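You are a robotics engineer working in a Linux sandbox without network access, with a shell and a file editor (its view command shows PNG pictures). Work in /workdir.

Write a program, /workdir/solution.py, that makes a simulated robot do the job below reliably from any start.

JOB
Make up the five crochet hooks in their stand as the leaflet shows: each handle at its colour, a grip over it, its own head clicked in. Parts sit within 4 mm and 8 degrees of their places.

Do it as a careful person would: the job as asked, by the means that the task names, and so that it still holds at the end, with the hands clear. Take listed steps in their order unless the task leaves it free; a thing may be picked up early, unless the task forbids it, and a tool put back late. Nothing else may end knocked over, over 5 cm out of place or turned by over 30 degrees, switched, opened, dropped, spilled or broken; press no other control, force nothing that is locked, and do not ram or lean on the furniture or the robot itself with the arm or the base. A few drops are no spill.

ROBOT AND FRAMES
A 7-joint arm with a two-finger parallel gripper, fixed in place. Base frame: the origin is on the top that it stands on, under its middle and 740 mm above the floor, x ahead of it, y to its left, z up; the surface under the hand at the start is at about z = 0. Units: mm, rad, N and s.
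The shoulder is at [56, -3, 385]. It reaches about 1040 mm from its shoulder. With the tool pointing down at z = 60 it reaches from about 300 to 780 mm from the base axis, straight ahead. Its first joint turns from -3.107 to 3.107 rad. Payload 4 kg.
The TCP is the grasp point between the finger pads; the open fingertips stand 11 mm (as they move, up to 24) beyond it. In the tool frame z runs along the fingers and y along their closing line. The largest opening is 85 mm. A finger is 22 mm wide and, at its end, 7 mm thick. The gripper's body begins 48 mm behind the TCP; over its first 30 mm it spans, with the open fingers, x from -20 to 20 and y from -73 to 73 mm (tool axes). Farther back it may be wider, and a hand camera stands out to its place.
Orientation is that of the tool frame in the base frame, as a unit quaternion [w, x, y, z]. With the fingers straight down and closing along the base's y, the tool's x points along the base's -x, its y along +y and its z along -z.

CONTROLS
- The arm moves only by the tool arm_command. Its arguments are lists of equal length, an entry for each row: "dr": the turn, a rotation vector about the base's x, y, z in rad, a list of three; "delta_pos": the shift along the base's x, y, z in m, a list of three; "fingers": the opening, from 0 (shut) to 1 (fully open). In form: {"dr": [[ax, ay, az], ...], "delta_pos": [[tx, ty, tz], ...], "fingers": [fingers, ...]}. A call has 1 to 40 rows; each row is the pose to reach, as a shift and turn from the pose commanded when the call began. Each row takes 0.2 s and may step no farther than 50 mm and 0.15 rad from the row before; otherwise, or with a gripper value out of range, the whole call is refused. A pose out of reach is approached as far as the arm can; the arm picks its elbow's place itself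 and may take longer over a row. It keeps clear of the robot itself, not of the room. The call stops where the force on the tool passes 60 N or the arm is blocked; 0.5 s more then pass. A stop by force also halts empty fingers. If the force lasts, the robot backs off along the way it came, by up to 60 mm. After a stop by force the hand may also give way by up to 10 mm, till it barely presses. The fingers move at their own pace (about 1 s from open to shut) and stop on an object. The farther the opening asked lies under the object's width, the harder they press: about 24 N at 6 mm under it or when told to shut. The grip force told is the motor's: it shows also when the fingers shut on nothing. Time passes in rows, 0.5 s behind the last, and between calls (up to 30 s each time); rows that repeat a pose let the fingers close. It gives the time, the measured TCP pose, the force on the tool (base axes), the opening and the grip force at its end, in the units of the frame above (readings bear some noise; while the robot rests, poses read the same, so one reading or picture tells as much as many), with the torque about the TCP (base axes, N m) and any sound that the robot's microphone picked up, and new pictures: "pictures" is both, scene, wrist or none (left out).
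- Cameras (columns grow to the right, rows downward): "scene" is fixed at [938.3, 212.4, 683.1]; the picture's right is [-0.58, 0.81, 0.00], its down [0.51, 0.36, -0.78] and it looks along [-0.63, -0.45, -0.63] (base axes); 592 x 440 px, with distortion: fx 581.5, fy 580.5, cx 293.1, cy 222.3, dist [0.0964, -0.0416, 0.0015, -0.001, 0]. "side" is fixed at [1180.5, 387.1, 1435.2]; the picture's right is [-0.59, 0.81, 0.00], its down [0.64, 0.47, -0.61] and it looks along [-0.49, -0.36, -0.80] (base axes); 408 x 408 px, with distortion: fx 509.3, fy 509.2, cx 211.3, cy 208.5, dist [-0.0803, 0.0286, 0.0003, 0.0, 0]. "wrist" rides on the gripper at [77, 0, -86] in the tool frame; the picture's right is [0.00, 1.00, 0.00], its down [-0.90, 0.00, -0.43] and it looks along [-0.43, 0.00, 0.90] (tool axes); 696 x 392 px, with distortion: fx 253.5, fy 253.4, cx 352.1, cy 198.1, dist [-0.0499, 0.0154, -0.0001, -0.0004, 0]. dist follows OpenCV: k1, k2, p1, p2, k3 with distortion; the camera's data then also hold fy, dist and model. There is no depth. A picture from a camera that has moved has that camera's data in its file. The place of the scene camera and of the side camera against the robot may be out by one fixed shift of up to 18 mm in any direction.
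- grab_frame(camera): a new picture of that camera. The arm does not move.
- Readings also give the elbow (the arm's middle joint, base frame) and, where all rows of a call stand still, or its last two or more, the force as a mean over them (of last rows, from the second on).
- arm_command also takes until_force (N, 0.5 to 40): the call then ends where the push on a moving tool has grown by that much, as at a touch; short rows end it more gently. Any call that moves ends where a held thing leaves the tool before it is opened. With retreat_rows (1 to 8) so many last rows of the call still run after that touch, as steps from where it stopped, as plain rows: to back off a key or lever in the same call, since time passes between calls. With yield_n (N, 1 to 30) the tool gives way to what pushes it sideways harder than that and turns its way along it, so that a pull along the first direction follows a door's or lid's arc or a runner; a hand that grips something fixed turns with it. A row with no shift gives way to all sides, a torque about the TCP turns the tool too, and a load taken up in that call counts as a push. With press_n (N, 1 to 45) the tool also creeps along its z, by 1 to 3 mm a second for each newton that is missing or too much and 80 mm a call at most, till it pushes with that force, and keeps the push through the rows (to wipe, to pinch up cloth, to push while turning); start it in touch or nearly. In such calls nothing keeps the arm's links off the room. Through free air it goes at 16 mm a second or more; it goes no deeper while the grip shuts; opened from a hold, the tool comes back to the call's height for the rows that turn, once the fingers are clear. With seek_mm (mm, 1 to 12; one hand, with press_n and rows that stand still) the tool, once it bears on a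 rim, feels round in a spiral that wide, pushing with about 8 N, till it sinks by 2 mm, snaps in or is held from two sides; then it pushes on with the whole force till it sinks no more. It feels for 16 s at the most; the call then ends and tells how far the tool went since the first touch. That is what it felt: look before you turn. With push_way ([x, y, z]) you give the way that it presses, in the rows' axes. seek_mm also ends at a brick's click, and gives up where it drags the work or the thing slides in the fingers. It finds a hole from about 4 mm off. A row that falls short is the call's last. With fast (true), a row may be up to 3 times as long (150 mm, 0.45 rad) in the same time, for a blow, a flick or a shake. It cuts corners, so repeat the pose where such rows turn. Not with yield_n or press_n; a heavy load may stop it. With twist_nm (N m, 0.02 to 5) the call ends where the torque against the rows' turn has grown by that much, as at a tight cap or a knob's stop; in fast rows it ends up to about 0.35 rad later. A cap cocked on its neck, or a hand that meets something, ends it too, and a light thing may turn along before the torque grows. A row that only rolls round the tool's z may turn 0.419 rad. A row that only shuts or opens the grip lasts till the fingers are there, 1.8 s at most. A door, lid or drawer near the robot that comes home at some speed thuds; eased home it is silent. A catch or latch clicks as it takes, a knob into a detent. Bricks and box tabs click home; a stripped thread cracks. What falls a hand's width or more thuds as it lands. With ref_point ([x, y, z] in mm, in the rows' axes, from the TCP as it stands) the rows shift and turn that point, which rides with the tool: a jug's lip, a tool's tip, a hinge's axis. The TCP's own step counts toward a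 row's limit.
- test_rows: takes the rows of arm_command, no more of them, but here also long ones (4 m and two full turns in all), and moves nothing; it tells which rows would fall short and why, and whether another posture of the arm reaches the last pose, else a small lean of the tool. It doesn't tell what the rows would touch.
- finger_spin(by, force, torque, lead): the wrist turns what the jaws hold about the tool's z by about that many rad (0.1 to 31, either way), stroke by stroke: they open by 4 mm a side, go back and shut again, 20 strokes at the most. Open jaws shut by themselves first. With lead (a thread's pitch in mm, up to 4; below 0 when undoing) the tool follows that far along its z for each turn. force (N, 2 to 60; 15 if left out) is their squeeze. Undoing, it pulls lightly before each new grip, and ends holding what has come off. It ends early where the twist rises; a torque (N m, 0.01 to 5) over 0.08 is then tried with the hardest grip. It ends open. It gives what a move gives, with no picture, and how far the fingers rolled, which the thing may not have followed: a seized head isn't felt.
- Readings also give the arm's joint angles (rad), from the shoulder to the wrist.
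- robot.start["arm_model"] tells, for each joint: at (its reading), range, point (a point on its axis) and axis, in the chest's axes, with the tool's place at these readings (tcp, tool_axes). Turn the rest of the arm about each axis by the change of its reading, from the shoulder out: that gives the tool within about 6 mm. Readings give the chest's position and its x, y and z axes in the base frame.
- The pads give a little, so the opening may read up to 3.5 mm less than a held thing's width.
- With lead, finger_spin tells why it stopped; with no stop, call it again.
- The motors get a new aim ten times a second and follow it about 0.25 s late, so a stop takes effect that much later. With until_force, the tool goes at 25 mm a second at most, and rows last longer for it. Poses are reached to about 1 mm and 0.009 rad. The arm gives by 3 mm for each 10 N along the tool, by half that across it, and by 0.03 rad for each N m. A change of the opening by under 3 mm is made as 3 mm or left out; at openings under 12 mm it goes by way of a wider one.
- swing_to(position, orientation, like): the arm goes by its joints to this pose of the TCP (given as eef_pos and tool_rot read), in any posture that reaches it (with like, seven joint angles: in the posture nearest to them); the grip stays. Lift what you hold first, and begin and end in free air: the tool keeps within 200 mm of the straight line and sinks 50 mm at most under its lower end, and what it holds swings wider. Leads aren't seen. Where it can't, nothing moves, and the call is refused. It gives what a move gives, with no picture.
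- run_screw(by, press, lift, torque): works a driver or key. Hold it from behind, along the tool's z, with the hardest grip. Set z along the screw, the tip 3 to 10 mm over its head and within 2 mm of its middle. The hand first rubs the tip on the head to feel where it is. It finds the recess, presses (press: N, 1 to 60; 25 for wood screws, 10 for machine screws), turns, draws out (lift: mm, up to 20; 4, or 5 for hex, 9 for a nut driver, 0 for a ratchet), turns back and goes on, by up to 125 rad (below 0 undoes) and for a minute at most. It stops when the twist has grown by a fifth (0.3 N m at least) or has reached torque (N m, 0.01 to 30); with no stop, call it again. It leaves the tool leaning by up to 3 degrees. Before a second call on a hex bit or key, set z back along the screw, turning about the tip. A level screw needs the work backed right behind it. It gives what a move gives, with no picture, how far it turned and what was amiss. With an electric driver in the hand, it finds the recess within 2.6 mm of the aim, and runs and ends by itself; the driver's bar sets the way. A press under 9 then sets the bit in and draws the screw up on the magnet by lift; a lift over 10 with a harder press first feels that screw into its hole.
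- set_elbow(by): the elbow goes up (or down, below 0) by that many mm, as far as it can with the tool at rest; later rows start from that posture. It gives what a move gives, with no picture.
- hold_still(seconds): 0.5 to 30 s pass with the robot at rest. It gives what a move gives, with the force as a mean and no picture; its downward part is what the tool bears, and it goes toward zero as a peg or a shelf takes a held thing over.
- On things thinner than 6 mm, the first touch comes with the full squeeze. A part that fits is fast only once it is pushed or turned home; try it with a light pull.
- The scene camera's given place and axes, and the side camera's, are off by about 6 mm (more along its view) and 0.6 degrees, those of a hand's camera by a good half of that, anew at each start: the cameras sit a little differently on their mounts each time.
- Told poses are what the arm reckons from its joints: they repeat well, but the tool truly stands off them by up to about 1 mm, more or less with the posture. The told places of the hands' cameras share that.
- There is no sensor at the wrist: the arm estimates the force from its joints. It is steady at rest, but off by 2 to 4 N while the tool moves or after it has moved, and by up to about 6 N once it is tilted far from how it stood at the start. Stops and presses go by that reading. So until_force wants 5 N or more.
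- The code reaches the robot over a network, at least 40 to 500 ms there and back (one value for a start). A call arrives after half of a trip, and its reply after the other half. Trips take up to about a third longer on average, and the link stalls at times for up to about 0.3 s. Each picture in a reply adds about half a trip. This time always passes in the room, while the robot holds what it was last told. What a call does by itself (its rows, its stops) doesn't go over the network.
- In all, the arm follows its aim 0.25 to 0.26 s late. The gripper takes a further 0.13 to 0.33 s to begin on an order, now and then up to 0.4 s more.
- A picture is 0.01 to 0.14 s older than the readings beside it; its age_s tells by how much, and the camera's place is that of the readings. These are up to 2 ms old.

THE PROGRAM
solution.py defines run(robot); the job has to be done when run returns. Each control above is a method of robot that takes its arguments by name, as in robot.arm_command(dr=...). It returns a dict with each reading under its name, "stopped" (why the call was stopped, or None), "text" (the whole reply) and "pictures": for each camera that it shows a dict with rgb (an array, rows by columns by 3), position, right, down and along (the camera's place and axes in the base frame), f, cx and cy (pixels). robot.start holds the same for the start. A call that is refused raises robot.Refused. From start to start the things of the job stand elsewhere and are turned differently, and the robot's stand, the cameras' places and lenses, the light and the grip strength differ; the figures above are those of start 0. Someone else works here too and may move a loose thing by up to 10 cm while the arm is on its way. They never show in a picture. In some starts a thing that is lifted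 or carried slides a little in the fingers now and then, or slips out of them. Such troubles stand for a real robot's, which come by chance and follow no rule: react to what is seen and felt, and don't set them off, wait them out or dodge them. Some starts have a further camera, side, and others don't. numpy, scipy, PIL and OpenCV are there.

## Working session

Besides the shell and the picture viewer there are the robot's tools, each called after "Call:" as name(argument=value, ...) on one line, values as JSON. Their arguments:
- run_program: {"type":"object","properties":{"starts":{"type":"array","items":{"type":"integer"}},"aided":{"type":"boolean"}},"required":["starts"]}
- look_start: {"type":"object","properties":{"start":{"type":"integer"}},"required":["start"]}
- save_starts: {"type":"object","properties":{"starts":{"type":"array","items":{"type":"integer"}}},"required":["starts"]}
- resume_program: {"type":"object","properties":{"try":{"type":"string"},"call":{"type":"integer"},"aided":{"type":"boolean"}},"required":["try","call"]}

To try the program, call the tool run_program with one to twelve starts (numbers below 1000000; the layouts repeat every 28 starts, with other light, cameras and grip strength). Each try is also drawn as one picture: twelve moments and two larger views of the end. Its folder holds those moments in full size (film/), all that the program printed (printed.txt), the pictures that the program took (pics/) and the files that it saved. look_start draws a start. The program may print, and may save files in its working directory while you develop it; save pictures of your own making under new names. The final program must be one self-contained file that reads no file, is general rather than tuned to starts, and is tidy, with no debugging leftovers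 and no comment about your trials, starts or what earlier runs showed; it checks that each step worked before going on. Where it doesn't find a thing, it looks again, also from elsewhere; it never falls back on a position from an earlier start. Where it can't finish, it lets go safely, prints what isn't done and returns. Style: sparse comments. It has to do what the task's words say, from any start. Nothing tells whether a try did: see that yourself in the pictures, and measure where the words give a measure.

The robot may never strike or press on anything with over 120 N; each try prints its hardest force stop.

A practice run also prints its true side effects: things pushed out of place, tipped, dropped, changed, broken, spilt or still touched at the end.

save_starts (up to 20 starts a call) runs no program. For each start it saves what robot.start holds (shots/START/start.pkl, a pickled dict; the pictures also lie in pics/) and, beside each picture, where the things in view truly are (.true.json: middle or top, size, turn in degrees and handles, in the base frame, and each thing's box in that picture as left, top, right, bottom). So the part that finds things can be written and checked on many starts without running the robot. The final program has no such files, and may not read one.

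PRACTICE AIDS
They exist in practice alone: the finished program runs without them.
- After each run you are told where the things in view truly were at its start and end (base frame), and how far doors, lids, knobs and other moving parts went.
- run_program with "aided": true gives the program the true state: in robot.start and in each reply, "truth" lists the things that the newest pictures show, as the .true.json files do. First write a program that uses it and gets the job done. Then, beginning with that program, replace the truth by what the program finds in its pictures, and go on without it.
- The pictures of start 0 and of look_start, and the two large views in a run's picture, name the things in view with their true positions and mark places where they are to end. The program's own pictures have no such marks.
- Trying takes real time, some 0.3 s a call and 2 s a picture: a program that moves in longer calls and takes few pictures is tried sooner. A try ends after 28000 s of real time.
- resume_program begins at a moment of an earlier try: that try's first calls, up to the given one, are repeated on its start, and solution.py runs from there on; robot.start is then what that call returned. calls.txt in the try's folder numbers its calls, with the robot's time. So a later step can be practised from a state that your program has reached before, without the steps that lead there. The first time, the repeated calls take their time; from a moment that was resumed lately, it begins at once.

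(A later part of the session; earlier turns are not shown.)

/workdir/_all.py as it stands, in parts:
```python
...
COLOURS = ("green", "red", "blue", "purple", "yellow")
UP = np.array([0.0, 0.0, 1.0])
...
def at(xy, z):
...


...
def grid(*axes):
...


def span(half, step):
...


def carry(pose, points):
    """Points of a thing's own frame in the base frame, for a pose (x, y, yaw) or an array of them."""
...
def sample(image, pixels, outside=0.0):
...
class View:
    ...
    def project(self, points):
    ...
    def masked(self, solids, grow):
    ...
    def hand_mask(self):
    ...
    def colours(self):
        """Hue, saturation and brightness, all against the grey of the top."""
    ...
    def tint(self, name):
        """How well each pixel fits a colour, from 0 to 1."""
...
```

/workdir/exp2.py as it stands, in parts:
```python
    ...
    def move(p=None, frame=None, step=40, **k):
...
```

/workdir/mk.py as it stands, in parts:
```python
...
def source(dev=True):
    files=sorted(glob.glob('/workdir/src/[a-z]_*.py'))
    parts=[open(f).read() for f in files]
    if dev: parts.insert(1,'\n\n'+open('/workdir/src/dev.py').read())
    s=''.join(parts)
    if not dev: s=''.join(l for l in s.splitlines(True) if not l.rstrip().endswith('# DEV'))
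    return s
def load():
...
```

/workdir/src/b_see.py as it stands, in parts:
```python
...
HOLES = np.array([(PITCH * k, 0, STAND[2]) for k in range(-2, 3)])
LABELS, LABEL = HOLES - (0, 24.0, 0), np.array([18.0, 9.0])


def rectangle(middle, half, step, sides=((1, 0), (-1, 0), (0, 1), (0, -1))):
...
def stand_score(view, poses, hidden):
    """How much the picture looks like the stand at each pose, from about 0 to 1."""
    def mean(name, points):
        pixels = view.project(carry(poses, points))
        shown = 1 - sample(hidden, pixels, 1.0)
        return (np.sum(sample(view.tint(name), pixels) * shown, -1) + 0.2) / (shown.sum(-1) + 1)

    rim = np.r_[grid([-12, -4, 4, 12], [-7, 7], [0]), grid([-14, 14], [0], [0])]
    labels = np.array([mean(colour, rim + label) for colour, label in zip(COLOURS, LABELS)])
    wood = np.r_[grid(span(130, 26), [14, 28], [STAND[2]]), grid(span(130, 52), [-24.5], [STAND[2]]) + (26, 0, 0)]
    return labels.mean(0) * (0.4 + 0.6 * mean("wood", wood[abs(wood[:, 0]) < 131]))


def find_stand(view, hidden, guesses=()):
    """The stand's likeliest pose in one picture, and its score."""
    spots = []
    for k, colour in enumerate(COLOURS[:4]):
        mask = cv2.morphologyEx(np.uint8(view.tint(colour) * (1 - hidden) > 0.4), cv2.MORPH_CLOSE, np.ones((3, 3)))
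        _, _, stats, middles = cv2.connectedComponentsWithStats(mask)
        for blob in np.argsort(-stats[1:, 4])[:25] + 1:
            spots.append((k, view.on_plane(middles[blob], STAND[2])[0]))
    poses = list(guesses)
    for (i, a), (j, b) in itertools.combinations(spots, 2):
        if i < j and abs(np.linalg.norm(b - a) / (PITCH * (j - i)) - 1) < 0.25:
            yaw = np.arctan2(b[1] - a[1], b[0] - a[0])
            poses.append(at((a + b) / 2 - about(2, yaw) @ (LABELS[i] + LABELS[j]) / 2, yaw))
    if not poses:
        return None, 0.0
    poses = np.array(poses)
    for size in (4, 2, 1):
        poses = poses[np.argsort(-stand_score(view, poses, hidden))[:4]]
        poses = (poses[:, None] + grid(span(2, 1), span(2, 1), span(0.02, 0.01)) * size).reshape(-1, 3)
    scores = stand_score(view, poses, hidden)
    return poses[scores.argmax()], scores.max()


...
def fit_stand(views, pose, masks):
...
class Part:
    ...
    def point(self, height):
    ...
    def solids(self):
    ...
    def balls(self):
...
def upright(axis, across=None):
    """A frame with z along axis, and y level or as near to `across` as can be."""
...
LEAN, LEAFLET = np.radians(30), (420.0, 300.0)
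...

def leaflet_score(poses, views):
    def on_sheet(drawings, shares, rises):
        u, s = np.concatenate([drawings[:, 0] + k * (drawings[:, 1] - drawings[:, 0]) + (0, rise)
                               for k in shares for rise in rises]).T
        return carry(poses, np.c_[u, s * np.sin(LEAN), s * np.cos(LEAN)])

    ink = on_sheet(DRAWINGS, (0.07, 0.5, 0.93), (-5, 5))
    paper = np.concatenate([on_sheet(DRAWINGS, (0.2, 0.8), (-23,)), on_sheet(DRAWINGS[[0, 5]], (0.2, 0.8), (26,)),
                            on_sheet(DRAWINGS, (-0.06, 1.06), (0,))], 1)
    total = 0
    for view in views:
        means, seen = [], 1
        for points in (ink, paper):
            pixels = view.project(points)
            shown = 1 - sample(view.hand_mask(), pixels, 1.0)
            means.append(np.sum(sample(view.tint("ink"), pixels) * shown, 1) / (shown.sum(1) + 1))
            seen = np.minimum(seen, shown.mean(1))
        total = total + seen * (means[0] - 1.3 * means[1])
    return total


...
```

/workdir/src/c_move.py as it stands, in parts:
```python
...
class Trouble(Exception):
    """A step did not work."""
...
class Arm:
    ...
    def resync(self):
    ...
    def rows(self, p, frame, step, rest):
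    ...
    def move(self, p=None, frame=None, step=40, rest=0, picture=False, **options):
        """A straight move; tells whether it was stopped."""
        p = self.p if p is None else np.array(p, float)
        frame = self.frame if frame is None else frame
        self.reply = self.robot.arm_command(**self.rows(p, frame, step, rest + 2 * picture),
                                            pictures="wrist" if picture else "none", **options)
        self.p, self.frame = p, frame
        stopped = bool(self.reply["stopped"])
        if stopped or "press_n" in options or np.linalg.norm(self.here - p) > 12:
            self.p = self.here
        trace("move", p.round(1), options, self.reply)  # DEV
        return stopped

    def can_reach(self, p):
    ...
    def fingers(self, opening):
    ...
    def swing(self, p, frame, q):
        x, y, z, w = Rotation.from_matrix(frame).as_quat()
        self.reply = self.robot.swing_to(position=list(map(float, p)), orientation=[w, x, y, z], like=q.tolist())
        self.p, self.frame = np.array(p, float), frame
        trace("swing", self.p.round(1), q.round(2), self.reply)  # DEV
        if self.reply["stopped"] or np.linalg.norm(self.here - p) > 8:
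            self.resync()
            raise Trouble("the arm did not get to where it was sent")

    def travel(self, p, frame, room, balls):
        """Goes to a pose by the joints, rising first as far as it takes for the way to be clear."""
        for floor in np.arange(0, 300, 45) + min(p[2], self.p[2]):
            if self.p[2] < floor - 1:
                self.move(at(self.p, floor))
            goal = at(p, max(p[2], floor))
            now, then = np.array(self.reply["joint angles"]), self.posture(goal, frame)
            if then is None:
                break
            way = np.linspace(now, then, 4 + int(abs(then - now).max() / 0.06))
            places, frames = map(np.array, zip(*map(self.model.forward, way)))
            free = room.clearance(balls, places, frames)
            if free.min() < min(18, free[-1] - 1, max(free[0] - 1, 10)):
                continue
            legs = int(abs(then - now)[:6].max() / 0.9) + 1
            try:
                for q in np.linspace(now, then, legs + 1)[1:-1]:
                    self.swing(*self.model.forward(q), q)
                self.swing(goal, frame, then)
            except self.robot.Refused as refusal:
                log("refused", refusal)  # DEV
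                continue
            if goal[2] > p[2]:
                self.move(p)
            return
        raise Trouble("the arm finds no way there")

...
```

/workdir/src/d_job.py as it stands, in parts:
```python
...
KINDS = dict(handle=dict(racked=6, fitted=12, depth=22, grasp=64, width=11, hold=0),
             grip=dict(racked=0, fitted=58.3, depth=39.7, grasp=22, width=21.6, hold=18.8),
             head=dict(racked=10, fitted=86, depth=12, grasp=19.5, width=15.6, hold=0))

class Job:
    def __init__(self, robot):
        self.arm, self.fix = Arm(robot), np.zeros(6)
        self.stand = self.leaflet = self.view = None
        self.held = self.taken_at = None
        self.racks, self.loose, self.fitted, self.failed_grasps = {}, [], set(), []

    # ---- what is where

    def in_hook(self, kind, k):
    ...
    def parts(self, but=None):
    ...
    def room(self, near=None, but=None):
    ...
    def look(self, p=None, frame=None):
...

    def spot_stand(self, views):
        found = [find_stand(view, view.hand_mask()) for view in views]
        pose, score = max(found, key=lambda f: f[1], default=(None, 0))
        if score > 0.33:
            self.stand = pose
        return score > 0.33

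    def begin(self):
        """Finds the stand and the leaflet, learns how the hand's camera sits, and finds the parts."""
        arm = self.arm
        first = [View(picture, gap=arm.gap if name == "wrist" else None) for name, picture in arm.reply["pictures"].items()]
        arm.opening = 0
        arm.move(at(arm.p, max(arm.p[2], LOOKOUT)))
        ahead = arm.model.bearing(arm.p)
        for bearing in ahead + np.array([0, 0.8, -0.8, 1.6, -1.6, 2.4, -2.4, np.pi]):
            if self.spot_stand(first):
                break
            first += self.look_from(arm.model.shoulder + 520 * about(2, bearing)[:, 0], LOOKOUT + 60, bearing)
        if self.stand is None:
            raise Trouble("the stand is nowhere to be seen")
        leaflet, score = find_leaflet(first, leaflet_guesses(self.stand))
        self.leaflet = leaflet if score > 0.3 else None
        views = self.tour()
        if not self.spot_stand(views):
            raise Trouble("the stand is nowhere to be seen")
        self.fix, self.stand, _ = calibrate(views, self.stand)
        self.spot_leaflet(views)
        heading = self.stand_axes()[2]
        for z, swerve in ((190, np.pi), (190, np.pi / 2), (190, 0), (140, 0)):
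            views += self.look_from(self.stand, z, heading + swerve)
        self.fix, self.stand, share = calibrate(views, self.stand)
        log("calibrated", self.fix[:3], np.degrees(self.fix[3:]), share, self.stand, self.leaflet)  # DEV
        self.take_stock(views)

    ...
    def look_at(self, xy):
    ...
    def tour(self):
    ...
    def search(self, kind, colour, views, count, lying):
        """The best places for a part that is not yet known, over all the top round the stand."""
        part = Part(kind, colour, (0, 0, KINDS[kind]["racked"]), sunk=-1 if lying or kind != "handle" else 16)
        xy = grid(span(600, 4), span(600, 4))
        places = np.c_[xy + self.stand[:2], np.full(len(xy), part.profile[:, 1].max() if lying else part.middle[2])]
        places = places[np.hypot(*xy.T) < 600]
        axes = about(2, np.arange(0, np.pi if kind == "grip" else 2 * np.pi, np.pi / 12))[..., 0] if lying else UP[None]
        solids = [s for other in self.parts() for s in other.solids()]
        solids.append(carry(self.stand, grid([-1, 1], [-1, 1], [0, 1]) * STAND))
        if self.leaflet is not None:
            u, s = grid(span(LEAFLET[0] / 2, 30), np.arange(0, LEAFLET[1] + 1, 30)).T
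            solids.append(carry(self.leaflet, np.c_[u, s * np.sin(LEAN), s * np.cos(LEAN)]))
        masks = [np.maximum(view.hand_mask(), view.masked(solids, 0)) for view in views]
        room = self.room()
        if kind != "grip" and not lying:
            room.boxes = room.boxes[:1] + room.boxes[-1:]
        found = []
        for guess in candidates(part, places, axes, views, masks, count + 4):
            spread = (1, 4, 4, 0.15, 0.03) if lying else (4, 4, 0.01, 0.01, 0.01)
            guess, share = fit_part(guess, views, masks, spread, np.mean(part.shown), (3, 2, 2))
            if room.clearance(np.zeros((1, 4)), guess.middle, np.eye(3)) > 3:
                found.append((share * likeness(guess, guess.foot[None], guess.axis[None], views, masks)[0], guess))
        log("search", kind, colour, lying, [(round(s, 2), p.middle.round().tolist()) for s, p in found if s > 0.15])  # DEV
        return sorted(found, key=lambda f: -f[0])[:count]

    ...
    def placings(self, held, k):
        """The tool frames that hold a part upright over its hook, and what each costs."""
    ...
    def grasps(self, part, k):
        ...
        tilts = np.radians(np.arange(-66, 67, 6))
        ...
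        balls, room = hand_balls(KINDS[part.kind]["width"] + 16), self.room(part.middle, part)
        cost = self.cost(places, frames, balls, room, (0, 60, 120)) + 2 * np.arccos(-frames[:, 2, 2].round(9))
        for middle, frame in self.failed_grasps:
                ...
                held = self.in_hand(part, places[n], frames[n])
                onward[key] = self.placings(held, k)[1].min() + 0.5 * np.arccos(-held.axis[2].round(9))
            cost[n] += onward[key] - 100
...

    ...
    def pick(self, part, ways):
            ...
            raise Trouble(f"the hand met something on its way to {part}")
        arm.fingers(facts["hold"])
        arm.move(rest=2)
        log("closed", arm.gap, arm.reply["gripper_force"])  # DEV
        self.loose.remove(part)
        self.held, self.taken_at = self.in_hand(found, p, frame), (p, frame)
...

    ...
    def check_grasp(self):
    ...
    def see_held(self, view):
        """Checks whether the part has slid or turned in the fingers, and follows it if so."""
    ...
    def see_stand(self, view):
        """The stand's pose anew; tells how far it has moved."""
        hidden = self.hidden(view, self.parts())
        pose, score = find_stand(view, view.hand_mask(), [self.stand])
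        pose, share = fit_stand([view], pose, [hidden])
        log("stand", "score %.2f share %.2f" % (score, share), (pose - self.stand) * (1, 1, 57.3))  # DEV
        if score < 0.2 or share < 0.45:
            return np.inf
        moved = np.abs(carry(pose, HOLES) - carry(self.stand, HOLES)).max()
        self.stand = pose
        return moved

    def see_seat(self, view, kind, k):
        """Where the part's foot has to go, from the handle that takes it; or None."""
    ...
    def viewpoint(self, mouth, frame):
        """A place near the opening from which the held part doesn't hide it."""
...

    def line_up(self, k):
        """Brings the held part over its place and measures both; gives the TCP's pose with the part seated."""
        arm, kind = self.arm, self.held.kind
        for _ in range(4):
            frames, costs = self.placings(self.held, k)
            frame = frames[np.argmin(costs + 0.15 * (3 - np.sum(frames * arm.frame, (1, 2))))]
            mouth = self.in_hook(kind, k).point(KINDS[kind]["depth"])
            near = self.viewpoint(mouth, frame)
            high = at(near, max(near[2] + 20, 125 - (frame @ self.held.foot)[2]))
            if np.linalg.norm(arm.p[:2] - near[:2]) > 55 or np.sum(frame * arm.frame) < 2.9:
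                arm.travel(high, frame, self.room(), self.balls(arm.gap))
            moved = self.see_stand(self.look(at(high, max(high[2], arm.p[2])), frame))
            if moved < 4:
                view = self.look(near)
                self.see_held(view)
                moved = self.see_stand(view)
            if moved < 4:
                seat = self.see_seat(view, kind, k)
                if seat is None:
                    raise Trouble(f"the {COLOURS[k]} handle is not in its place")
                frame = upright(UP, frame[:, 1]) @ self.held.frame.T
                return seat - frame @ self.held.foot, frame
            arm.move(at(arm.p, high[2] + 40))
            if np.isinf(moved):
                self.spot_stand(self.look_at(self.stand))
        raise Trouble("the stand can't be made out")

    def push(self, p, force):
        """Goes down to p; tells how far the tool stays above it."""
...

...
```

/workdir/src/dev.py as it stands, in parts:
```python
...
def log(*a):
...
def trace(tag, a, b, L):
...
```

```bash
cd /workdir && cat runs/013_start21/log.txt | grep -v -E "^search.*\[\]|check" | grep -v -E "^   \. .*  -> .*gap 0.0" | awk '/GRASP a grip \[ +[56]\./{p=1} p' | cut -c1-220 | head -120; grep -h "left the tool" runs/013*/log.txt | cut -c1-200
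```

```text
GRASP a grip [   6.17 -537.      9.47] cost 2.28 tilt -6
   . 559.3 move [   3.2 -533.7  147.7]  -> [3.4, -533.7, 147.8]  F [1.3, -1.4, 1.5] gap 37.3  q [-1.69  0.78  0.05  1.59 -0.18  0.71 -2.12]
VIEW 98
close_in a grip score 0.89 share 1.00 [ 0.04 -0.16  0.09] [-38.17  42.73]
   . 563.6 move [   3.3 -533.9   67.8] {'until_force': 12} -> [3.6, -533.8, 68.1]  F [-0.2, -0.7, 1.1] gap 37.3  q [-1.7   0.93  0.04  1.61 -0.22  0.55 -2.08]
VIEW 99
close_in a grip score 0.83 share 0.98 [-0.36  0.07  0.17] [-38.26  42.65]
   . 566.0 move [   2.9 -533.8   27.9] {'until_force': 12} -> [3.0, -533.1, 27.9]  F [-0.3, 0.7, 1.4] gap 37.3  q [-1.72  1.01  0.01  1.6  -0.19  0.47 -2.09]
   . 567.4 move [   2.9 -533.8   27.9]  -> [3.1, -534.2, 28.1]  F [0.7, -0.8, 0.7] gap 20.0  q [-1.72  1.01  0.01  1.6  -0.19  0.47 -2.09]
   . 568.6 move [   2.9 -533.8   27.9]  -> [3.1, -534.2, 28.1]  F [0.7, -0.8, 0.7] gap 20.0  q [-1.72  1.01  0.01  1.6  -0.19  0.47 -2.09]
closed 20.0 4.9
   . 569.7 move [   2.9 -533.8   27.9]  -> [3.0, -534.2, 28.1]  F [0.7, -0.8, 0.7] gap 20.0  q [-1.72  1.01  0.01  1.6  -0.19  0.47 -2.09]
VIEW 100
TRUE grip off(part axes) [ 0.2 -0.   0.2] tilt 90 pred tilt 89 yaw -138.0 [0.0, 21.0] gap 20.0 4.7 
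   . 571.1 move [   2.9 -533.8   52.9]  -> [2.7, -533.5, 53.1]  F [1.6, -0.5, -1.4] gap 20.0  q [-1.71  0.96  0.02  1.61 -0.2   0.52 -2.09]
   . 572.2 move [   2.9 -533.8   52.9]  -> [2.7, -533.4, 52.6]  F [1.6, -0.5, -1.5] gap 20.0  q [-1.71  0.96  0.02  1.61 -0.2   0.52 -2.09]
VIEW 101
TRUE grip off(part axes) [0.6 0.3 0.1] tilt 90 pred tilt 89 yaw -138.0 [25.0, 45.0] gap 20.0 5.2 
   . 573.4 move [   2.9 -533.8  147.9]  -> [2.9, -533.6, 148.2]  F [1.1, 0.0, -1.4] gap 20.0  q [-1.68  0.78  0.07  1.59 -0.2   0.71 -2.1 ]
   . 574.6 move [   2.9 -533.8  147.9]  -> [2.5, -533.8, 147.8]  F [1.1, 0.0, -1.3] gap 20.0  q [-1.68  0.78  0.07  1.59 -0.2   0.71 -2.1 ]
VIEW 102
TRUE grip off(part axes) [0.4 0.7 0.5] tilt 90 pred tilt 89 yaw -138.0 [120.0, 140.0] gap 20.0 4.3 
   . 575.7 move [   2.9 -533.8  192.9]  -> [2.4, -533.3, 192.9]  F [0.6, -0.3, -1.0] gap 20.0  q [-1.68  0.71  0.07  1.56 -0.17  0.82 -2.13]
   . 576.6 move [   2.9 -533.8  237.9]  -> [3.5, -533.9, 238.8]  F [1.0, -0.5, -1.2] gap 20.0  q [-1.67  0.65  0.09  1.51 -0.17  0.93 -2.15]
   . 579.5 swing [  30.2 -469.6  179.3] [-1.26  0.93  0.05  1.42  0.54  1.29 -2.36] -> [30.7, -469.9, 179.2]  F [-0.4, -0.7, 2.1] gap 20.0  q [-1.28  0.93  0.01  1.42  0.56  1.31 -2.38]
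   . 582.3 swing [ 150.  -550.6  237.9] [-0.86  1.21 -0.    1.33  1.24  1.65 -2.57] -> [150.4, -550.9, 238.0]  F [1.2, -0.6, 1.2] gap 20.0  q [-0.83  1.22  0.06  1.32  1.2   1.62 -2.55]
   . 583.2 move [ 150.  -550.6  178.1]  -> [149.7, -550.5, 177.4]  F [3.2, -0.9, 1.6] gap 20.0  q [-0.82  1.34  0.08  1.26  1.18  1.59 -2.61]
   . 584.4 move [ 150.  -550.6  178.1]  -> [149.8, -550.5, 177.9]  F [2.8, -0.7, 0.9] gap 20.0  q [-0.82  1.34  0.08  1.26  1.18  1.58 -2.61]
VIEW 103
TRUE grip off(part axes) [1.5 0.1 0.1] tilt 179 pred tilt 0 yaw -66.0 [154.0, 194.0] gap 20.0 5.0 
stand score 0.53 share 0.38 [-410.9  -526.88  168.11]
   . 585.5 move [ 150.  -550.6  218.1]  -> [150.3, -549.9, 217.8]  F [2.3, -1.8, -0.8] gap 20.0  q [-0.82  1.25  0.07  1.31  1.2   1.6  -2.58]
   . 593.0 swing [  92.8 -499.   170.4] [-1.13  1.    0.03  1.32  0.6   1.33 -0.28] -> [92.5, -498.9, 170.3]  F [0.6, -1.8, 2.5] gap 20.0  q [-1.12  1.    0.06  1.32  0.58  1.32 -0.27]
   . 600.7 swing [ 133.3 -557.6  230. ] [-1.44  0.75 -0.    1.33  0.    1.06  2.01] -> [133.1, -557.6, 230.0]  F [1.7, -0.5, -1.5] gap 20.0  q [-1.44  0.75 -0.    1.33  0.    1.06  2.01]
   . 601.8 move [ 133.3 -557.6  230. ]  -> [133.1, -557.5, 230.1]  F [1.6, -0.5, -1.4] gap 20.0  q [-1.44  0.75 -0.    1.33  0.    1.06  2.01]
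VIEW 104
TRUE grip off(part axes) [ 0.3 -0.2  1.2] tilt 95 pred tilt 84 yaw 123.0 [200.0, 224.0] gap 20.0 4.7 
   . 611.6 swing [ 133.3 -557.6  230. ] [-1.44  0.75 -0.    1.33 -0.    1.06 -1.13] -> [133.5, -557.8, 229.7]  F [0.0, -0.5, 1.8] gap 20.0  q [-1.42  0.75  0.04  1.33 -0.04  1.06 -1.1 ]
   . 612.8 move [ 133.3 -557.6  230. ]  -> [133.5, -557.8, 229.6]  F [0.0, -0.5, 1.9] gap 20.0  q [-1.42  0.75  0.04  1.33 -0.04  1.06 -1.1 ]
VIEW 105
TRUE grip off(part axes) [ 0.8  0.3 -0.1] tilt 95 pred tilt 84 yaw -57.0 [200.0, 224.0] gap 20.0 4.7 
   . 616.1 swing [  92.5 -497.7  154.5] [-1.14  1.05  0.02  1.29  0.6   1.35 -1.86] -> [92.4, -498.1, 154.0]  F [0.1, -1.0, 2.2] gap 20.0  q [-1.11  1.05  0.08  1.29  0.56  1.34 -1.83]
   . 619.2 swing [ 151.  -551.9  178.1] [-0.86  1.34 -0.    1.25  1.24  1.64 -2.62] -> [151.6, -552.2, 177.7]  F [1.5, -0.5, 1.0] gap 20.0  q [-0.88  1.34 -0.03  1.25  1.26  1.66 -2.63]
   . 620.4 move [ 151.  -551.9  178.1]  -> [151.3, -552.2, 177.9]  F [1.5, -0.5, 1.0] gap 20.0  q [-0.88  1.34 -0.03  1.25  1.26  1.66 -2.63]
VIEW 106
TRUE grip off(part axes) [ 1.  -0.   0.3] tilt 179 pred tilt 0 yaw -66.0 [154.0, 194.0] gap 20.0 5.0 
stand score 0.58 share 0.36 [-415.51 -525.38  169.56]
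   . 621.5 move [ 151.  -551.9  218.1]  -> [150.9, -551.8, 217.7]  F [2.3, -0.4, -0.5] gap 20.0  q [-0.87  1.25 -0.02  1.3   1.26  1.66 -2.59]
   . 629.0 swing [  91.4 -497.4  172.2] [-1.16  1.   -0.01  1.31  0.63  1.36 -0.29] -> [91.4, -497.7, 172.1]  F [0.3, -0.2, 2.1] gap 20.0  q [-1.14  1.    0.02  1.31  0.61  1.35 -0.28]
   . 636.8 swing [ 134.2 -558.8  230. ] [-1.44  0.75 -0.    1.32  0.    1.07  2.01] -> [133.9, -558.5, 229.7]  F [0.0, 0.2, 0.2] gap 20.0  q [-1.45  0.75 -0.01  1.32  0.01  1.06  2.  ]
   . 637.9 move [ 134.2 -558.8  230. ]  -> [134.0, -558.4, 229.8]  F [-0.1, 0.2, 0.2] gap 20.0  q [-1.45  0.75 -0.01  1.32  0.01  1.06  2.  ]
VIEW 107
TRUE grip off(part axes) [ 0.8 -0.7  0.4] tilt 95 pred tilt 84 yaw 123.0 [200.0, 224.0] gap 20.0 5.2 
   . 647.8 swing [ 134.2 -558.8  230. ] [-1.44  0.75 -0.    1.32 -0.    1.07 -1.13] -> [134.4, -558.7, 229.9]  F [0.8, -0.7, 0.6] gap 20.0  q [-1.41  0.75  0.06  1.32 -0.05  1.06 -1.09]
   . 648.9 move [ 134.2 -558.8  230. ]  -> [134.3, -558.7, 229.9]  F [0.8, -0.7, 0.6] gap 20.0  q [-1.41  0.75  0.06  1.32 -0.05  1.06 -1.09]
VIEW 108
TRUE grip off(part axes) [ 0.7 -0.  -0.2] tilt 95 pred tilt 84 yaw -57.0 [200.0, 224.0] gap 20.0 4.6 
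   . 652.2 swing [  92.7 -497.2  154.8] [-1.13  1.05  0.03  1.29  0.6   1.35 -1.86] -> [92.8, -497.7, 154.7]  F [0.8, -1.7, 1.9] gap 20.0  q [-1.1   1.05  0.09  1.29  0.55  1.33 -1.82]
   . 655.3 swing [ 151.  -551.6  178.1] [-0.86  1.34 -0.    1.25  1.24  1.64 -2.62] -> [151.3, -551.6, 177.9]  F [1.6, 0.2, 0.6] gap 20.0  q [-0.88  1.34 -0.03  1.25  1.26  1.66 -2.62]
   . 656.5 move [ 151.  -551.6  178.1]  -> [151.0, -551.6, 178.1]  F [1.6, 0.2, 0.7] gap 20.0  q [-0.88  1.34 -0.03  1.25  1.26  1.66 -2.62]
VIEW 109
TRUE grip off(part axes) [1.1 0.4 0.1] tilt 179 pred tilt 0 yaw -66.0 [154.0, 194.0] gap 20.0 4.8 
stand score 0.57 share 0.37 [-413.84 -523.86  169.31]
   . 657.6 move [ 151.  -551.6  218.1]  -> [150.8, -551.2, 217.5]  F [3.3, -1.0, 0.1] gap 20.0  q [-0.87  1.25 -0.02  1.3   1.25  1.66 -2.59]
   . 665.1 swing [  92.1 -497.3  172.5] [-1.16  1.   -0.01  1.31  0.63  1.36 -0.29] -> [92.6, -496.8, 172.7]  F [0.2, -0.8, 2.4] gap 20.0  q [-1.14  1.    0.02  1.31  0.61  1.36 -0.28]
   . 672.9 swing [ 134.2 -558.5  230. ] [-1.44  0.75 -0.    1.32  0.    1.07  2.01] -> [133.9, -558.5, 230.0]  F [0.9, 0.4, 0.0] gap 20.0  q [-1.45  0.75 -0.02  1.32  0.01  1.06  2.  ]
   . 674.0 move [ 134.2 -558.5  230. ]  -> [133.9, -558.4, 230.0]  F [1.0, 0.4, 0.0] gap 20.0  q [-1.45  0.75 -0.02  1.32  0.01  1.06  2.  ]
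VIEW 110
TRUE grip off(part axes) [ 0.6 -0.6  0.6] tilt 95 pred tilt 84 yaw 123.0 [200.0, 224.0] gap 20.0 4.4 
   . 683.9 swing [ 134.2 -558.5  230. ] [-1.44  0.75 -0.    1.32 -0.    1.07 -1.13] -> [134.5, -559.0, 230.1]  F [1.2, 0.0, 0.1] gap 20.0  q [-1.42  0.75  0.04  1.32 -0.04  1.06 -1.1 ]
   . 685.0 move [ 134.2 -558.5  230. ]  -> [134.4, -559.0, 230.1]  F [1.2, 0.1, 0.2] gap 20.0  q [-1.42  0.75  0.04  1.32 -0.04  1.06 -1.1 ]
VIEW 111
TRUE grip off(part axes) [ 0.8 -0.  -0.2] tilt 95 pred tilt 84 yaw -57.0 [200.0, 224.0] gap 20.0 4.9 
   . 688.5 swing [  92.8 -497.9  154.6] [-1.14  1.05  0.02  1.29  0.6   1.35 -1.86] -> [93.3, -498.3, 154.9]  F [1.2, -0.1, 2.4] gap 20.0  q [-1.11  1.04  0.08  1.29  0.56  1.33 -1.83]
   . 691.6 swing [ 150.4 -551.5  178.1] [-0.86  1.34 -0.    1.26  1.24  1.64 -2.62] -> [150.6, -551.4, 177.8]  F [1.0, -0.9, 0.5] gap 20.0  q [-0.88  1.34 -0.03  1.25  1.26  1.66 -2.62]
   . 692.7 move [ 150.4 -551.5  178.1]  -> [150.3, -551.5, 178.1]  F [1.1, -0.9, 0.5] gap 20.0  q [-0.88  1.34 -0.03  1.25  1.26  1.66 -2.62]
VIEW 112
TRUE grip off(part axes) [0.9 0.4 0.3] tilt 179 pred tilt 0 yaw -67.0 [154.0, 194.0] gap 20.0 4.9 
stand score 0.57 share 0.35 [-411.38 -523.17  168.92]
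   . 693.9 move [ 150.4 -551.5  218.1]  -> [150.4, -551.3, 218.1]  F [3.8, -0.3, -1.1] gap 20.0  q [-0.87  1.26 -0.02  1.3   1.25  1.66 -2.59]
   . 701.4 swing [  91.5 -497.4  172.2] [-1.16  1.01 -0.01  1.31  0.63  1.36 -0.29] -> [91.5, -497.6, 172.1]  F [0.6, -1.0, 1.6] gap 20.0  q [-1.14  1.    0.03  1.31  0.6   1.35 -0.28]
   . 709.2 swing [ 133.6 -558.5  230. ] [-1.44  0.75 -0.    1.32  0.    1.07  2.01] -> [133.7, -558.3, 230.1]  F [0.0, 0.6, -1.0] gap 20.0  q [-1.44  0.75  0.    1.32  0.    1.06  2.01]
   . 710.3 move [ 133.6 -558.5  230. ]  -> [133.7, -558.3, 230.1]  F [0.0, 0.6, -0.9] gap 20.0  q [-1.44  0.75  0.    1.32  0.    1.06  2.01]
VIEW 113
TRUE grip off(part axes) [ 0.4 -0.3  0.5] tilt 95 pred tilt 84 yaw 123.0 [200.0, 224.0] gap 20.0 5.1 
   . 720.1 swing [ 133.6 -558.5  230. ] [-1.44  0.75 -0.    1.32 -0.    1.07 -1.13] -> [133.6, -558.3, 230.2]  F [0.7, -2.1, 0.9] gap 20.0  q [-1.42  0.75  0.04  1.32 -0.03  1.06 -1.1 ]
   . 721.3 move [ 133.6 -558.5  230. ]  -> [133.7, -558.2, 230.1]  F [0.7, -2.1, 0.8] gap 20.0  q [-1.42  0.75  0.04  1.32 -0.03  1.06 -1.1 ]
VIEW 114
TRUE grip off(part axes) [ 0.7  0.4 -0.2] tilt 95 pred tilt 84 yaw -57.0 [200.0, 224.0] gap 20.0 4.5 
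TROUBLE the stand can't be made out
   . 722.5 move [ 133.6 -558.5  260. ]  -> [133.6, -558.1, 260.1]  F [-0.3, -1.1, -0.1] gap 20.0  q [-1.42  0.72  0.04  1.28 -0.04  1.14 -1.1 ]
   . 726.2 swing [   2.9 -533.8  147.9] [-1.72  0.79 -0.    1.59 -0.13  0.7  -2.17] -> [2.8, -533.6, 147.8]  F [2.1, -1.5, 0.8] gap 20.0  q [-1.7   0.78  0.05  1.59 -0.18  0.71 -2.12]
   . 731.7 move [   2.9 -533.8   27.9] {'until_force': 8} -> [2.8, -533.7, 28.1]  F [1.3, -0.6, 1.4] gap 20.0  q [-1.72  1.01  0.02  1.6  -0.21  0.47 -2.07]
   . 732.9 move [   2.9 -533.8   27.9]  -> [2.8, -533.7, 28.1]  F [1.3, -0.6, 1.5] gap 32.4  q [-1.72  1.01  0.02  1.6  -0.21  0.47 -2.07]
   . 734.0 move [   2.9 -533.8   47.9]  -> [3.5, -533.4, 48.1]  F [0.3, -0.5, -2.1] gap 32.4  q [-1.71  0.97  0.03  1.61 -0.21  0.5  -2.07]
   . 737.6 swing [ 133.2 -557.6  310. ] [-1.44  0.67 -0.    1.2  -0.    1.27 -1.13] -> [133.3, -557.7, 309.8]  F [0.4, 0.3, -0.7] gap 32.4  q [-1.43  0.68  0.03  1.2  -0.02  1.27 -1.11]
VIEW 115
   . 741.7 swing [ 306.3 -612.4  310. ] [-1.19  0.96 -0.    0.62 -0.    1.55 -1.38] -> [306.1, -612.7, 310.0]  F [-0.7, 0.2, 0.1] gap 0.0  q [-1.17  0.97  0.06  0.62 -0.05  1.56 -1.36]
VIEW 116
   . 748.5 swing [ 214.1 -516.6  328.8] [-1.27  0.6   0.03  1.27 -0.03  1.27  0.29] -> [213.6, -516.4, 328.7]  F [1.3, -1.7, -0.1] gap 0.0  q [-1.27  0.6   0.03  1.27 -0.02  1.27  0.29]
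   . 753.9 swing [ 133.5 -355.1  310. ] [-1.37  0.24 -0.    1.92  0.    0.98  1.94] -> [133.4, -355.6, 310.1]  F [2.1, -1.3, 1.2] gap 0.0  q [-1.37  0.24  0.    1.92 -0.    0.98  1.95]
VIEW 117
   . 757.7 swing [ 133.2 -557.6  310. ] [-1.44  0.67 -0.    1.2   0.    1.27  2.01] -> [133.4, -557.9, 310.0]  F [1.2, 0.7, 0.5] gap 0.0  q [-1.44  0.67  0.    1.2  -0.    1.26  2.02]
VIEW 118
   . 760.6 swing [ 133.7 -558.2  230. ] [-1.44  0.75 -0.    1.32  0.    1.07  2.01] -> [134.2, -558.0, 229.2]  F [0.1, -0.2, 2.0] gap 0.0  q [-1.44  0.75 -0.    1.32  0.    1.06  2.01]
VIEW 119
   . 771.6 swing [ 133.7 -558.2  230. ] [-1.44  0.75 -0.    1.32 -0.    1.07 -1.13] -> [133.7, -558.2, 230.3]  F [0.6, -0.7, -0.2] gap 0.0  q [-1.41  0.75  0.05  1.32 -0.04  1.06 -1.09]
VIEW 120
search head green False [(np.float64(0.85), [126.0, -291.0, 30.0])]
search head red False [(np.float64(0.79), [260.0, -358.0, 30.0])]
search head blue False [(np.float64(0.82), [81.0, -269.0, 30.0])]
search head purple False [(np.float64(0.86), [215.0, -336.0, 30.0])]
search head yellow False [(np.float64(0.87), [170.0, -314.0, 30.0])]
search grip black False [(np.float64(0.85), [169.0, -763.0, 20.0]), (np.float64(0.21), [13.0, -545.0, 20.0])]
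search grip black True [(np.float64(0.85), [6.0, -537.0, 9.0]), (np.float64(0.17), [-148.0, -79.0, 11.0])]
missing []
   . 786.7 swing [ 175.9 -757.7  157.8] [-1.23  1.27 -0.    0.57  0.54  1.18  1.7 ] -> [175.5, -757.6, 157.7]  F [0.9, 0.1, -0.5] gap 0.0  q [-1.23  1.27 -0.02  0.56  0.55  1.19  1.7 ]
GRASP a grip [ 168.64 -763.32   19.5 ] cost 2.65 tilt -30
   . 788.7 move [ 175.9 -757.7  157.8]  -> [175.5, -757.6, 157.6]  F [0.9, 0.1, -0.5] gap 38.1  q [-1.23  1.27 -0.02  0.56  0.55  1.19  1.7 ]
VIEW 121
   . 418.1 move [ 187.6 -333.9   39.8]  -> [187.2, -333.6, 39.7] stopped in row 1: the held thing left the tool; the commanded pose is  F [0.7, 0.6, 0.8] gap 28.8  q [-1.11  0.9   0.05  1.96  0.08  0.
   . 480.2 move [ 184.2 -335.2   39.8]  -> [184.0, -335.2, 39.6] stopped in row 3: the held thing left the tool; the commanded pose is  F [-0.5, 2.2, 0.0] gap 20.0  q [-1.31  0.9  -0.01  1.98 -0.22  0
   . 843.0 move [   0.  -530.6   28. ]  -> [0.0, -530.1, 28.0] stopped in row 1: the held thing left the tool; the commanded pose is  F [0.2, -0.3, 0.8] gap 28.9  q [-1.94  1.01 -0.17  1.74 -0.51  0.2
   . 368.6 move [ 404.1 -263.7   40.1]  -> [403.8, -263.3, 40.5] stopped in row 2: the held thing left the tool; the commanded pose is  F [0.2, 0.0, 0.4] gap 20.0  q [-0.64  0.93  0.02  1.79 -0.03  0.
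   . 462.5 move [ 948.4 -338.4   29.4]  -> [948.4, -338.6, 29.3] stopped in row 3: the held thing left the tool; the commanded pose is  F [1.9, 0.8, -0.5] gap 20.5  q [-0.3   1.68 -0.01  0.52 -0.81 -0
```

```bash
cd /workdir
cd runs/013_start21; python3 - <<'E'
import pickle,cv2,numpy as np
ims=[]
for n in (99,102,103,106):
    d=pickle.load(open('view%03d.pkl'%n,'rb')); im=np.asarray(d['pic']['rgb']).astype(np.float32)
    ims.append((255*(im/255)**0.7).astype(np.uint8)[...,::-1])
cv2.imwrite('../../v/m.png',cv2.resize(np.vstack([np.hstack(ims[:2]),np.hstack(ims[2:])]),None,fx=1.2,fy=1.2))
E
```

```text
(no output)
```

View /workdir/v/m.png

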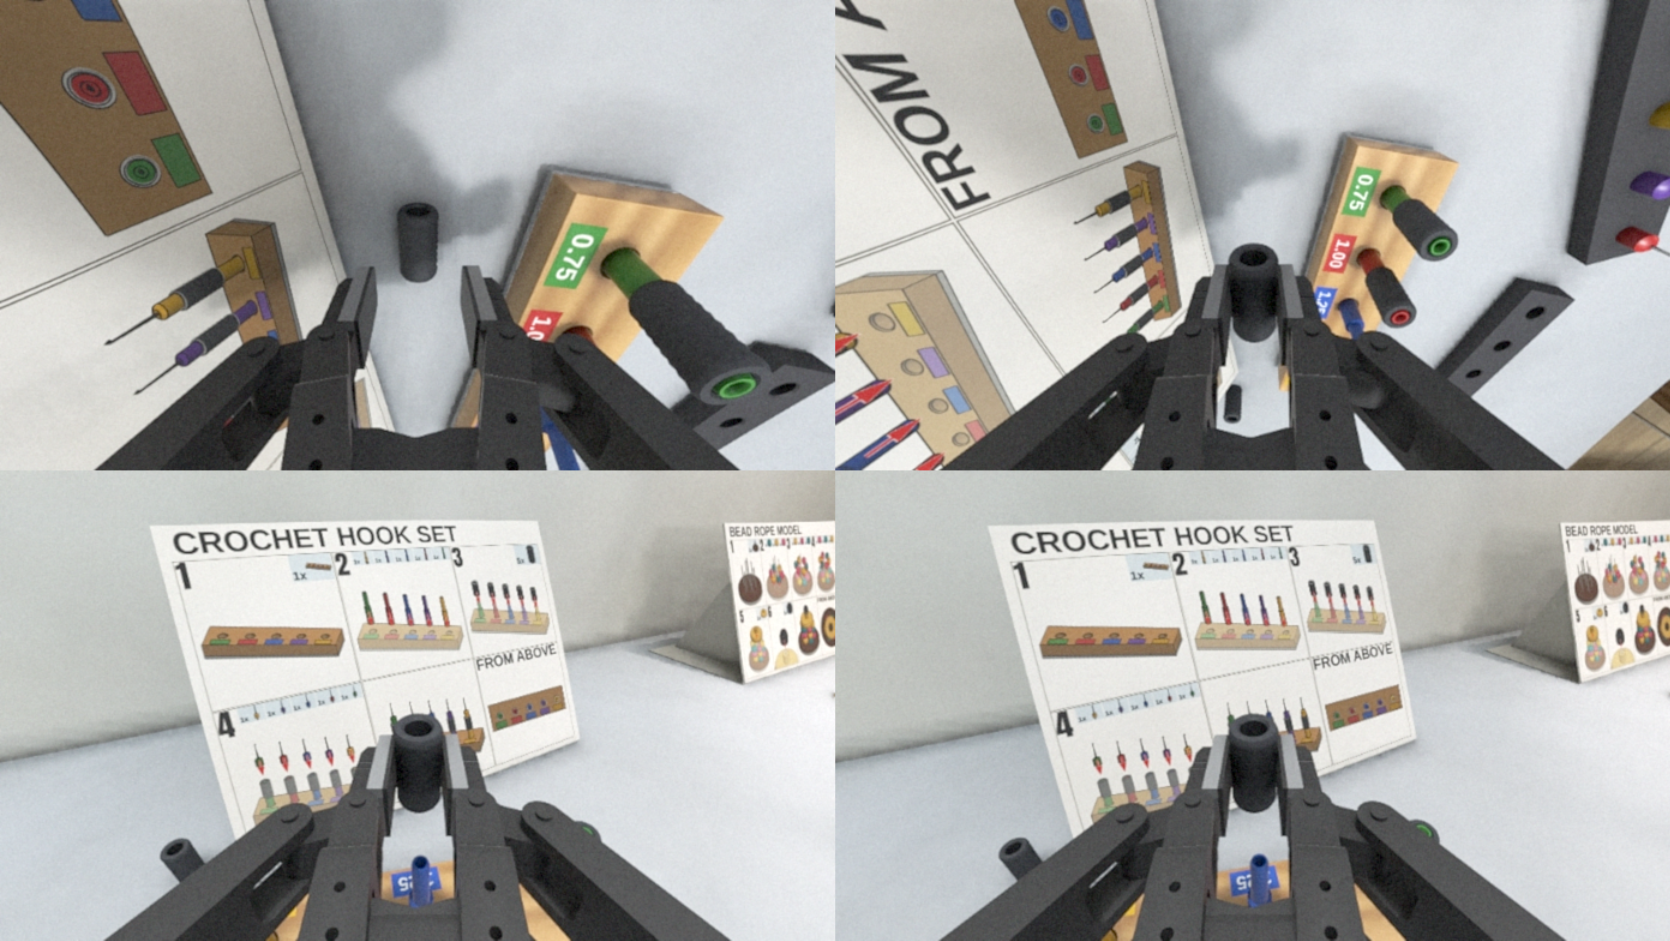

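```bash
cd /workdir && python3 - <<'E'
import re
def sub(path, old, new, n=1):
    s=open(path).read()
    assert s.count(old)>=1, (path, old)
    open(path,'w').write(s.replace(old,new,n))
M='src/c_move.py'; J='src/d_job.py'; B='src/b_see.py'
sub(M,'''        """A straight move; tells whether it was stopped."""
        p = self.p if p is None else np.array(p, float)
        frame = self.frame if frame is None else frame
        self.reply = self.robot.arm_command(**self.rows(p, frame, step, rest + 2 * picture),
                                            pictures="wrist" if picture else "none", **options)
        self.p, self.frame = p, frame
        stopped = bool(self.reply["stopped"])
        if stopped or "press_n" in options or np.linalg.norm(self.here - p) > 12:
            self.p = self.here
        trace("move", p.round(1), options, self.reply)  # DEV
        return stopped
''','''        """A straight move; tells whether it met something. A change in the grasp only interrupts it."""
        p = self.p if p is None else np.array(p, float)
        frame = self.frame if frame is None else frame
        for _ in range(3):
            self.reply = self.robot.arm_command(**self.rows(p, frame, step, rest + 2 * picture),
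                                                pictures="wrist" if picture else "none", **options)
            trace("move", p.round(1), options, self.reply)  # DEV
            stopped = self.reply["stopped"] or ""
            if stopped or np.linalg.norm(self.here - p) > 12:
                self.resync()
            else:
                self.p, self.frame = p, frame
            if "left the tool" not in stopped:
                return bool(stopped)
        return False
''')
sub(M,'''        for floor in np.arange(0, 300, 45) + min(p[2], self.p[2]):
''','''        refusals = 0
        for floor in np.arange(0, 300, 45) + min(p[2], self.p[2]):
''')
sub(M,'''            if then is None:
                break
''','''            if then is None or refusals == 2:
                break
''')
sub(M,'''                log("refused", refusal)  # DEV
''','''                log("refused", refusal, goal, now, then)  # DEV
                refusals += 1
''')
sub(M,'''        self.p, self.frame = np.array(p, float), frame
        trace("swing", self.p.round(1), q.round(2), self.reply)  # DEV
        if self.reply["stopped"] or np.linalg.norm(self.here - p) > 8:
            self.resync()
            raise Trouble("the arm did not get to where it was sent")
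''','''        self.p, self.frame = np.array(p, float), frame
        trace("swing", self.p.round(1), q.round(2), self.reply)  # DEV
        if self.reply["stopped"] or np.linalg.norm(self.here - p) > 8:
            self.resync()
            raise Trouble("the arm did not get to where it was sent")
''')
sub('src/dev.py',"[:70]","[:200]")
sub(J,'''        arm.fingers(facts["hold"])
        arm.move(rest=2)
        log("closed", arm.gap, arm.reply["gripper_force"])  # DEV
''','''        for _ in range(3):
            arm.fingers(facts["hold"])
            arm.move(rest=2)
            log("closed", arm.gap, arm.reply["gripper_force"])  # DEV
            if arm.gap < facts["width"] + 1 or arm.reply["gripper_force"] > 2:
                break
            arm.fingers(facts["width"] + 13)
''')
sub(J,'''        """The stand's pose anew; tells how far it has moved."""
        hidden = self.hidden(view, self.parts())
        pose, score = find_stand(view, view.hand_mask(), [self.stand])
        pose, share = fit_stand([view], pose, [hidden])
        log("stand", "score %.2f share %.2f" % (score, share), (pose - self.stand) * (1, 1, 57.3))  # DEV
        if score < 0.2 or share < 0.45:
            return np.inf
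        moved = np.abs(carry(pose, HOLES) - carry(self.stand, HOLES)).max()
        self.stand = pose
        return moved
''','''        """Whether a near picture shows the stand about where it was; follows a small shift."""
        hidden = self.hidden(view, self.parts())
        pose, share = fit_stand([view], self.stand, [hidden])
        moved = np.abs(carry(pose, HOLES) - carry(self.stand, HOLES)).max()
        log("stand", "labels %.2f share %.2f" % (labels_agree(view, pose, hidden), share), (pose - self.stand) * (1, 1, 57.3))  # DEV
        if share < 0.6 or moved > 4 or labels_agree(view, pose, hidden) < 0.35:
            return False
        self.stand = pose
        return True
''')
sub(B,'''def find_stand(view, hidden, guesses=()):''','''def labels_agree(view, pose, hidden):
    """The share of the labels in sight that have their colours."""
    pixels = view.project(carry(pose, (LABELS[:, None] + LABEL_RIM).reshape(-1, 3))).reshape(5, -1, 2)
    shown = 1 - sample(hidden, pixels, 1.0)
    return np.sum([sample(view.tint(colour), p) for colour, p in zip(COLOURS, pixels)] * shown) / (shown.sum() + 1)


def find_stand(view, hidden, guesses=()):''')
sub(B,'''LABELS, LABEL = HOLES - (0, 24.0, 0), np.array([18.0, 9.0])
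''','''LABELS, LABEL = HOLES - (0, 24.0, 0), np.array([18.0, 9.0])
LABEL_RIM = np.r_[grid([-12, -4, 4, 12], [-7, 7], [0]), grid([-14, 14], [0], [0])]
''')
sub(B,'''    rim = np.r_[grid([-12, -4, 4, 12], [-7, 7], [0]), grid([-14, 14], [0], [0])]
    labels = np.array([mean(colour, rim + label)''','''    labels = np.array([mean(colour, LABEL_RIM + label)''')
s=open(J).read()
a=s.index('    def line_up('); b=s.index('    def push(')
s=s[:a]+'''    def line_up(self, k):
        """Brings the held part over its place and measures both; gives the TCP's pose with the part seated."""
        arm, kind = self.arm, self.held.kind
        for just_seen in (False, True):
            frames, costs = self.placings(self.held, k)
            if np.isinf(costs.min()):
                raise Trouble(f"there is no way to fit {self.held} as it is held")
            frame = frames[np.argmin(costs + 0.15 * (3 - np.sum(frames * arm.frame, (1, 2))))]
            mouth = self.in_hook(kind, k).point(KINDS[kind]["depth"])
            near = self.viewpoint(mouth, frame)
            high = at(near, max(near[2] + 20, 125 - (frame @ self.held.foot)[2]))
            if np.linalg.norm(arm.p[:2] - near[:2]) > 55 or np.sum(frame * arm.frame) < 2.9:
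                arm.travel(high, frame, self.room(), self.balls(arm.gap))
            self.check_grasp()
            if self.see_stand(self.look(at(high, max(high[2], arm.p[2])), frame)) or just_seen:
                break
            self.find_stand_again()
        view = self.look(near)
        self.see_held(view)
        self.see_stand(view)
        seat = self.see_seat(view, kind, k)
        if seat is None:
            raise Trouble(f"the {COLOURS[k]} handle is not in its place")
        frame = upright(UP, frame[:, 1]) @ self.held.frame.T
        return seat - frame @ self.held.foot, frame

'''+s[b:]
a=s.index('    def spot_stand('); b=s.index('    def begin(')
s=s[:a]+'''    def spot_stand(self, views):
        """Finds the stand roughly, leaving out its drawings on the leaflet once that is known."""
        sheet = [] if self.leaflet is None else [leaflet_sheet(self.leaflet)]
        found = [find_stand(view, np.maximum(view.hand_mask(), view.masked(sheet, 0))) for view in views]
        found = [f for f in found if f[1] > 0.33 and (self.stand is None or np.hypot(*(f[0] - self.stand)[:2]) < 160)]
        if found:
            self.stand = max(found, key=lambda f: f[1])[0]
        return bool(found)

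    def find_stand_again(self):
        views = self.look_at(self.stand)
        if not self.spot_stand(views):
            views += self.tour()
            if not self.spot_stand(views):
                raise Trouble("the stand is nowhere to be seen")
        self.stand = fit_stand(views, self.stand, [self.hidden(view, self.parts()) for view in views])[0]
        log("stand again", self.stand)  # DEV

'''+s[b:]
s=s.replace('''            u, s = grid(span(LEAFLET[0] / 2, 30), np.arange(0, LEAFLET[1] + 1, 30)).T
            solids.append(carry(self.leaflet, np.c_[u, s * np.sin(LEAN), s * np.cos(LEAN)]))
''','''            solids.append(leaflet_sheet(self.leaflet))
''')
s=s.replace('''+ 2 * np.arccos(-frames[:, 2, 2].round(9))''','''+ slant(frames)''')
s=s.replace('''self.placings(held, k)[1].min() + 0.5 * np.arccos(-held.axis[2].round(9))''','''self.placings(held, k)[1].min() + slant(held.frame)''')
s=s.replace('''class Job:
''','''def slant(frames):
    """The cost of holding the tool away from straight down."""
    angle = np.arccos(np.clip(-frames[..., 2, 2], -1, 1))
    return angle + 0.9 * angle ** 2


class Job:
''')
open(J,'w').write(s)
sub(B,'''def leaflet_score(poses, views):''','''def leaflet_sheet(pose):
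    u, s = grid(span(LEAFLET[0] / 2, 30), np.arange(0, LEAFLET[1] + 1, 30)).T
    return carry(pose, np.c_[u, s * np.sin(LEAN), s * np.cos(LEAN)])


def leaflet_score(poses, views):''')
E
rm -f runs/012_start*/view*.pkl runs/012_start*/pics/*; python3 mk.py exp2.py && python3 -c "import solution"
```

```text
(no output)
```

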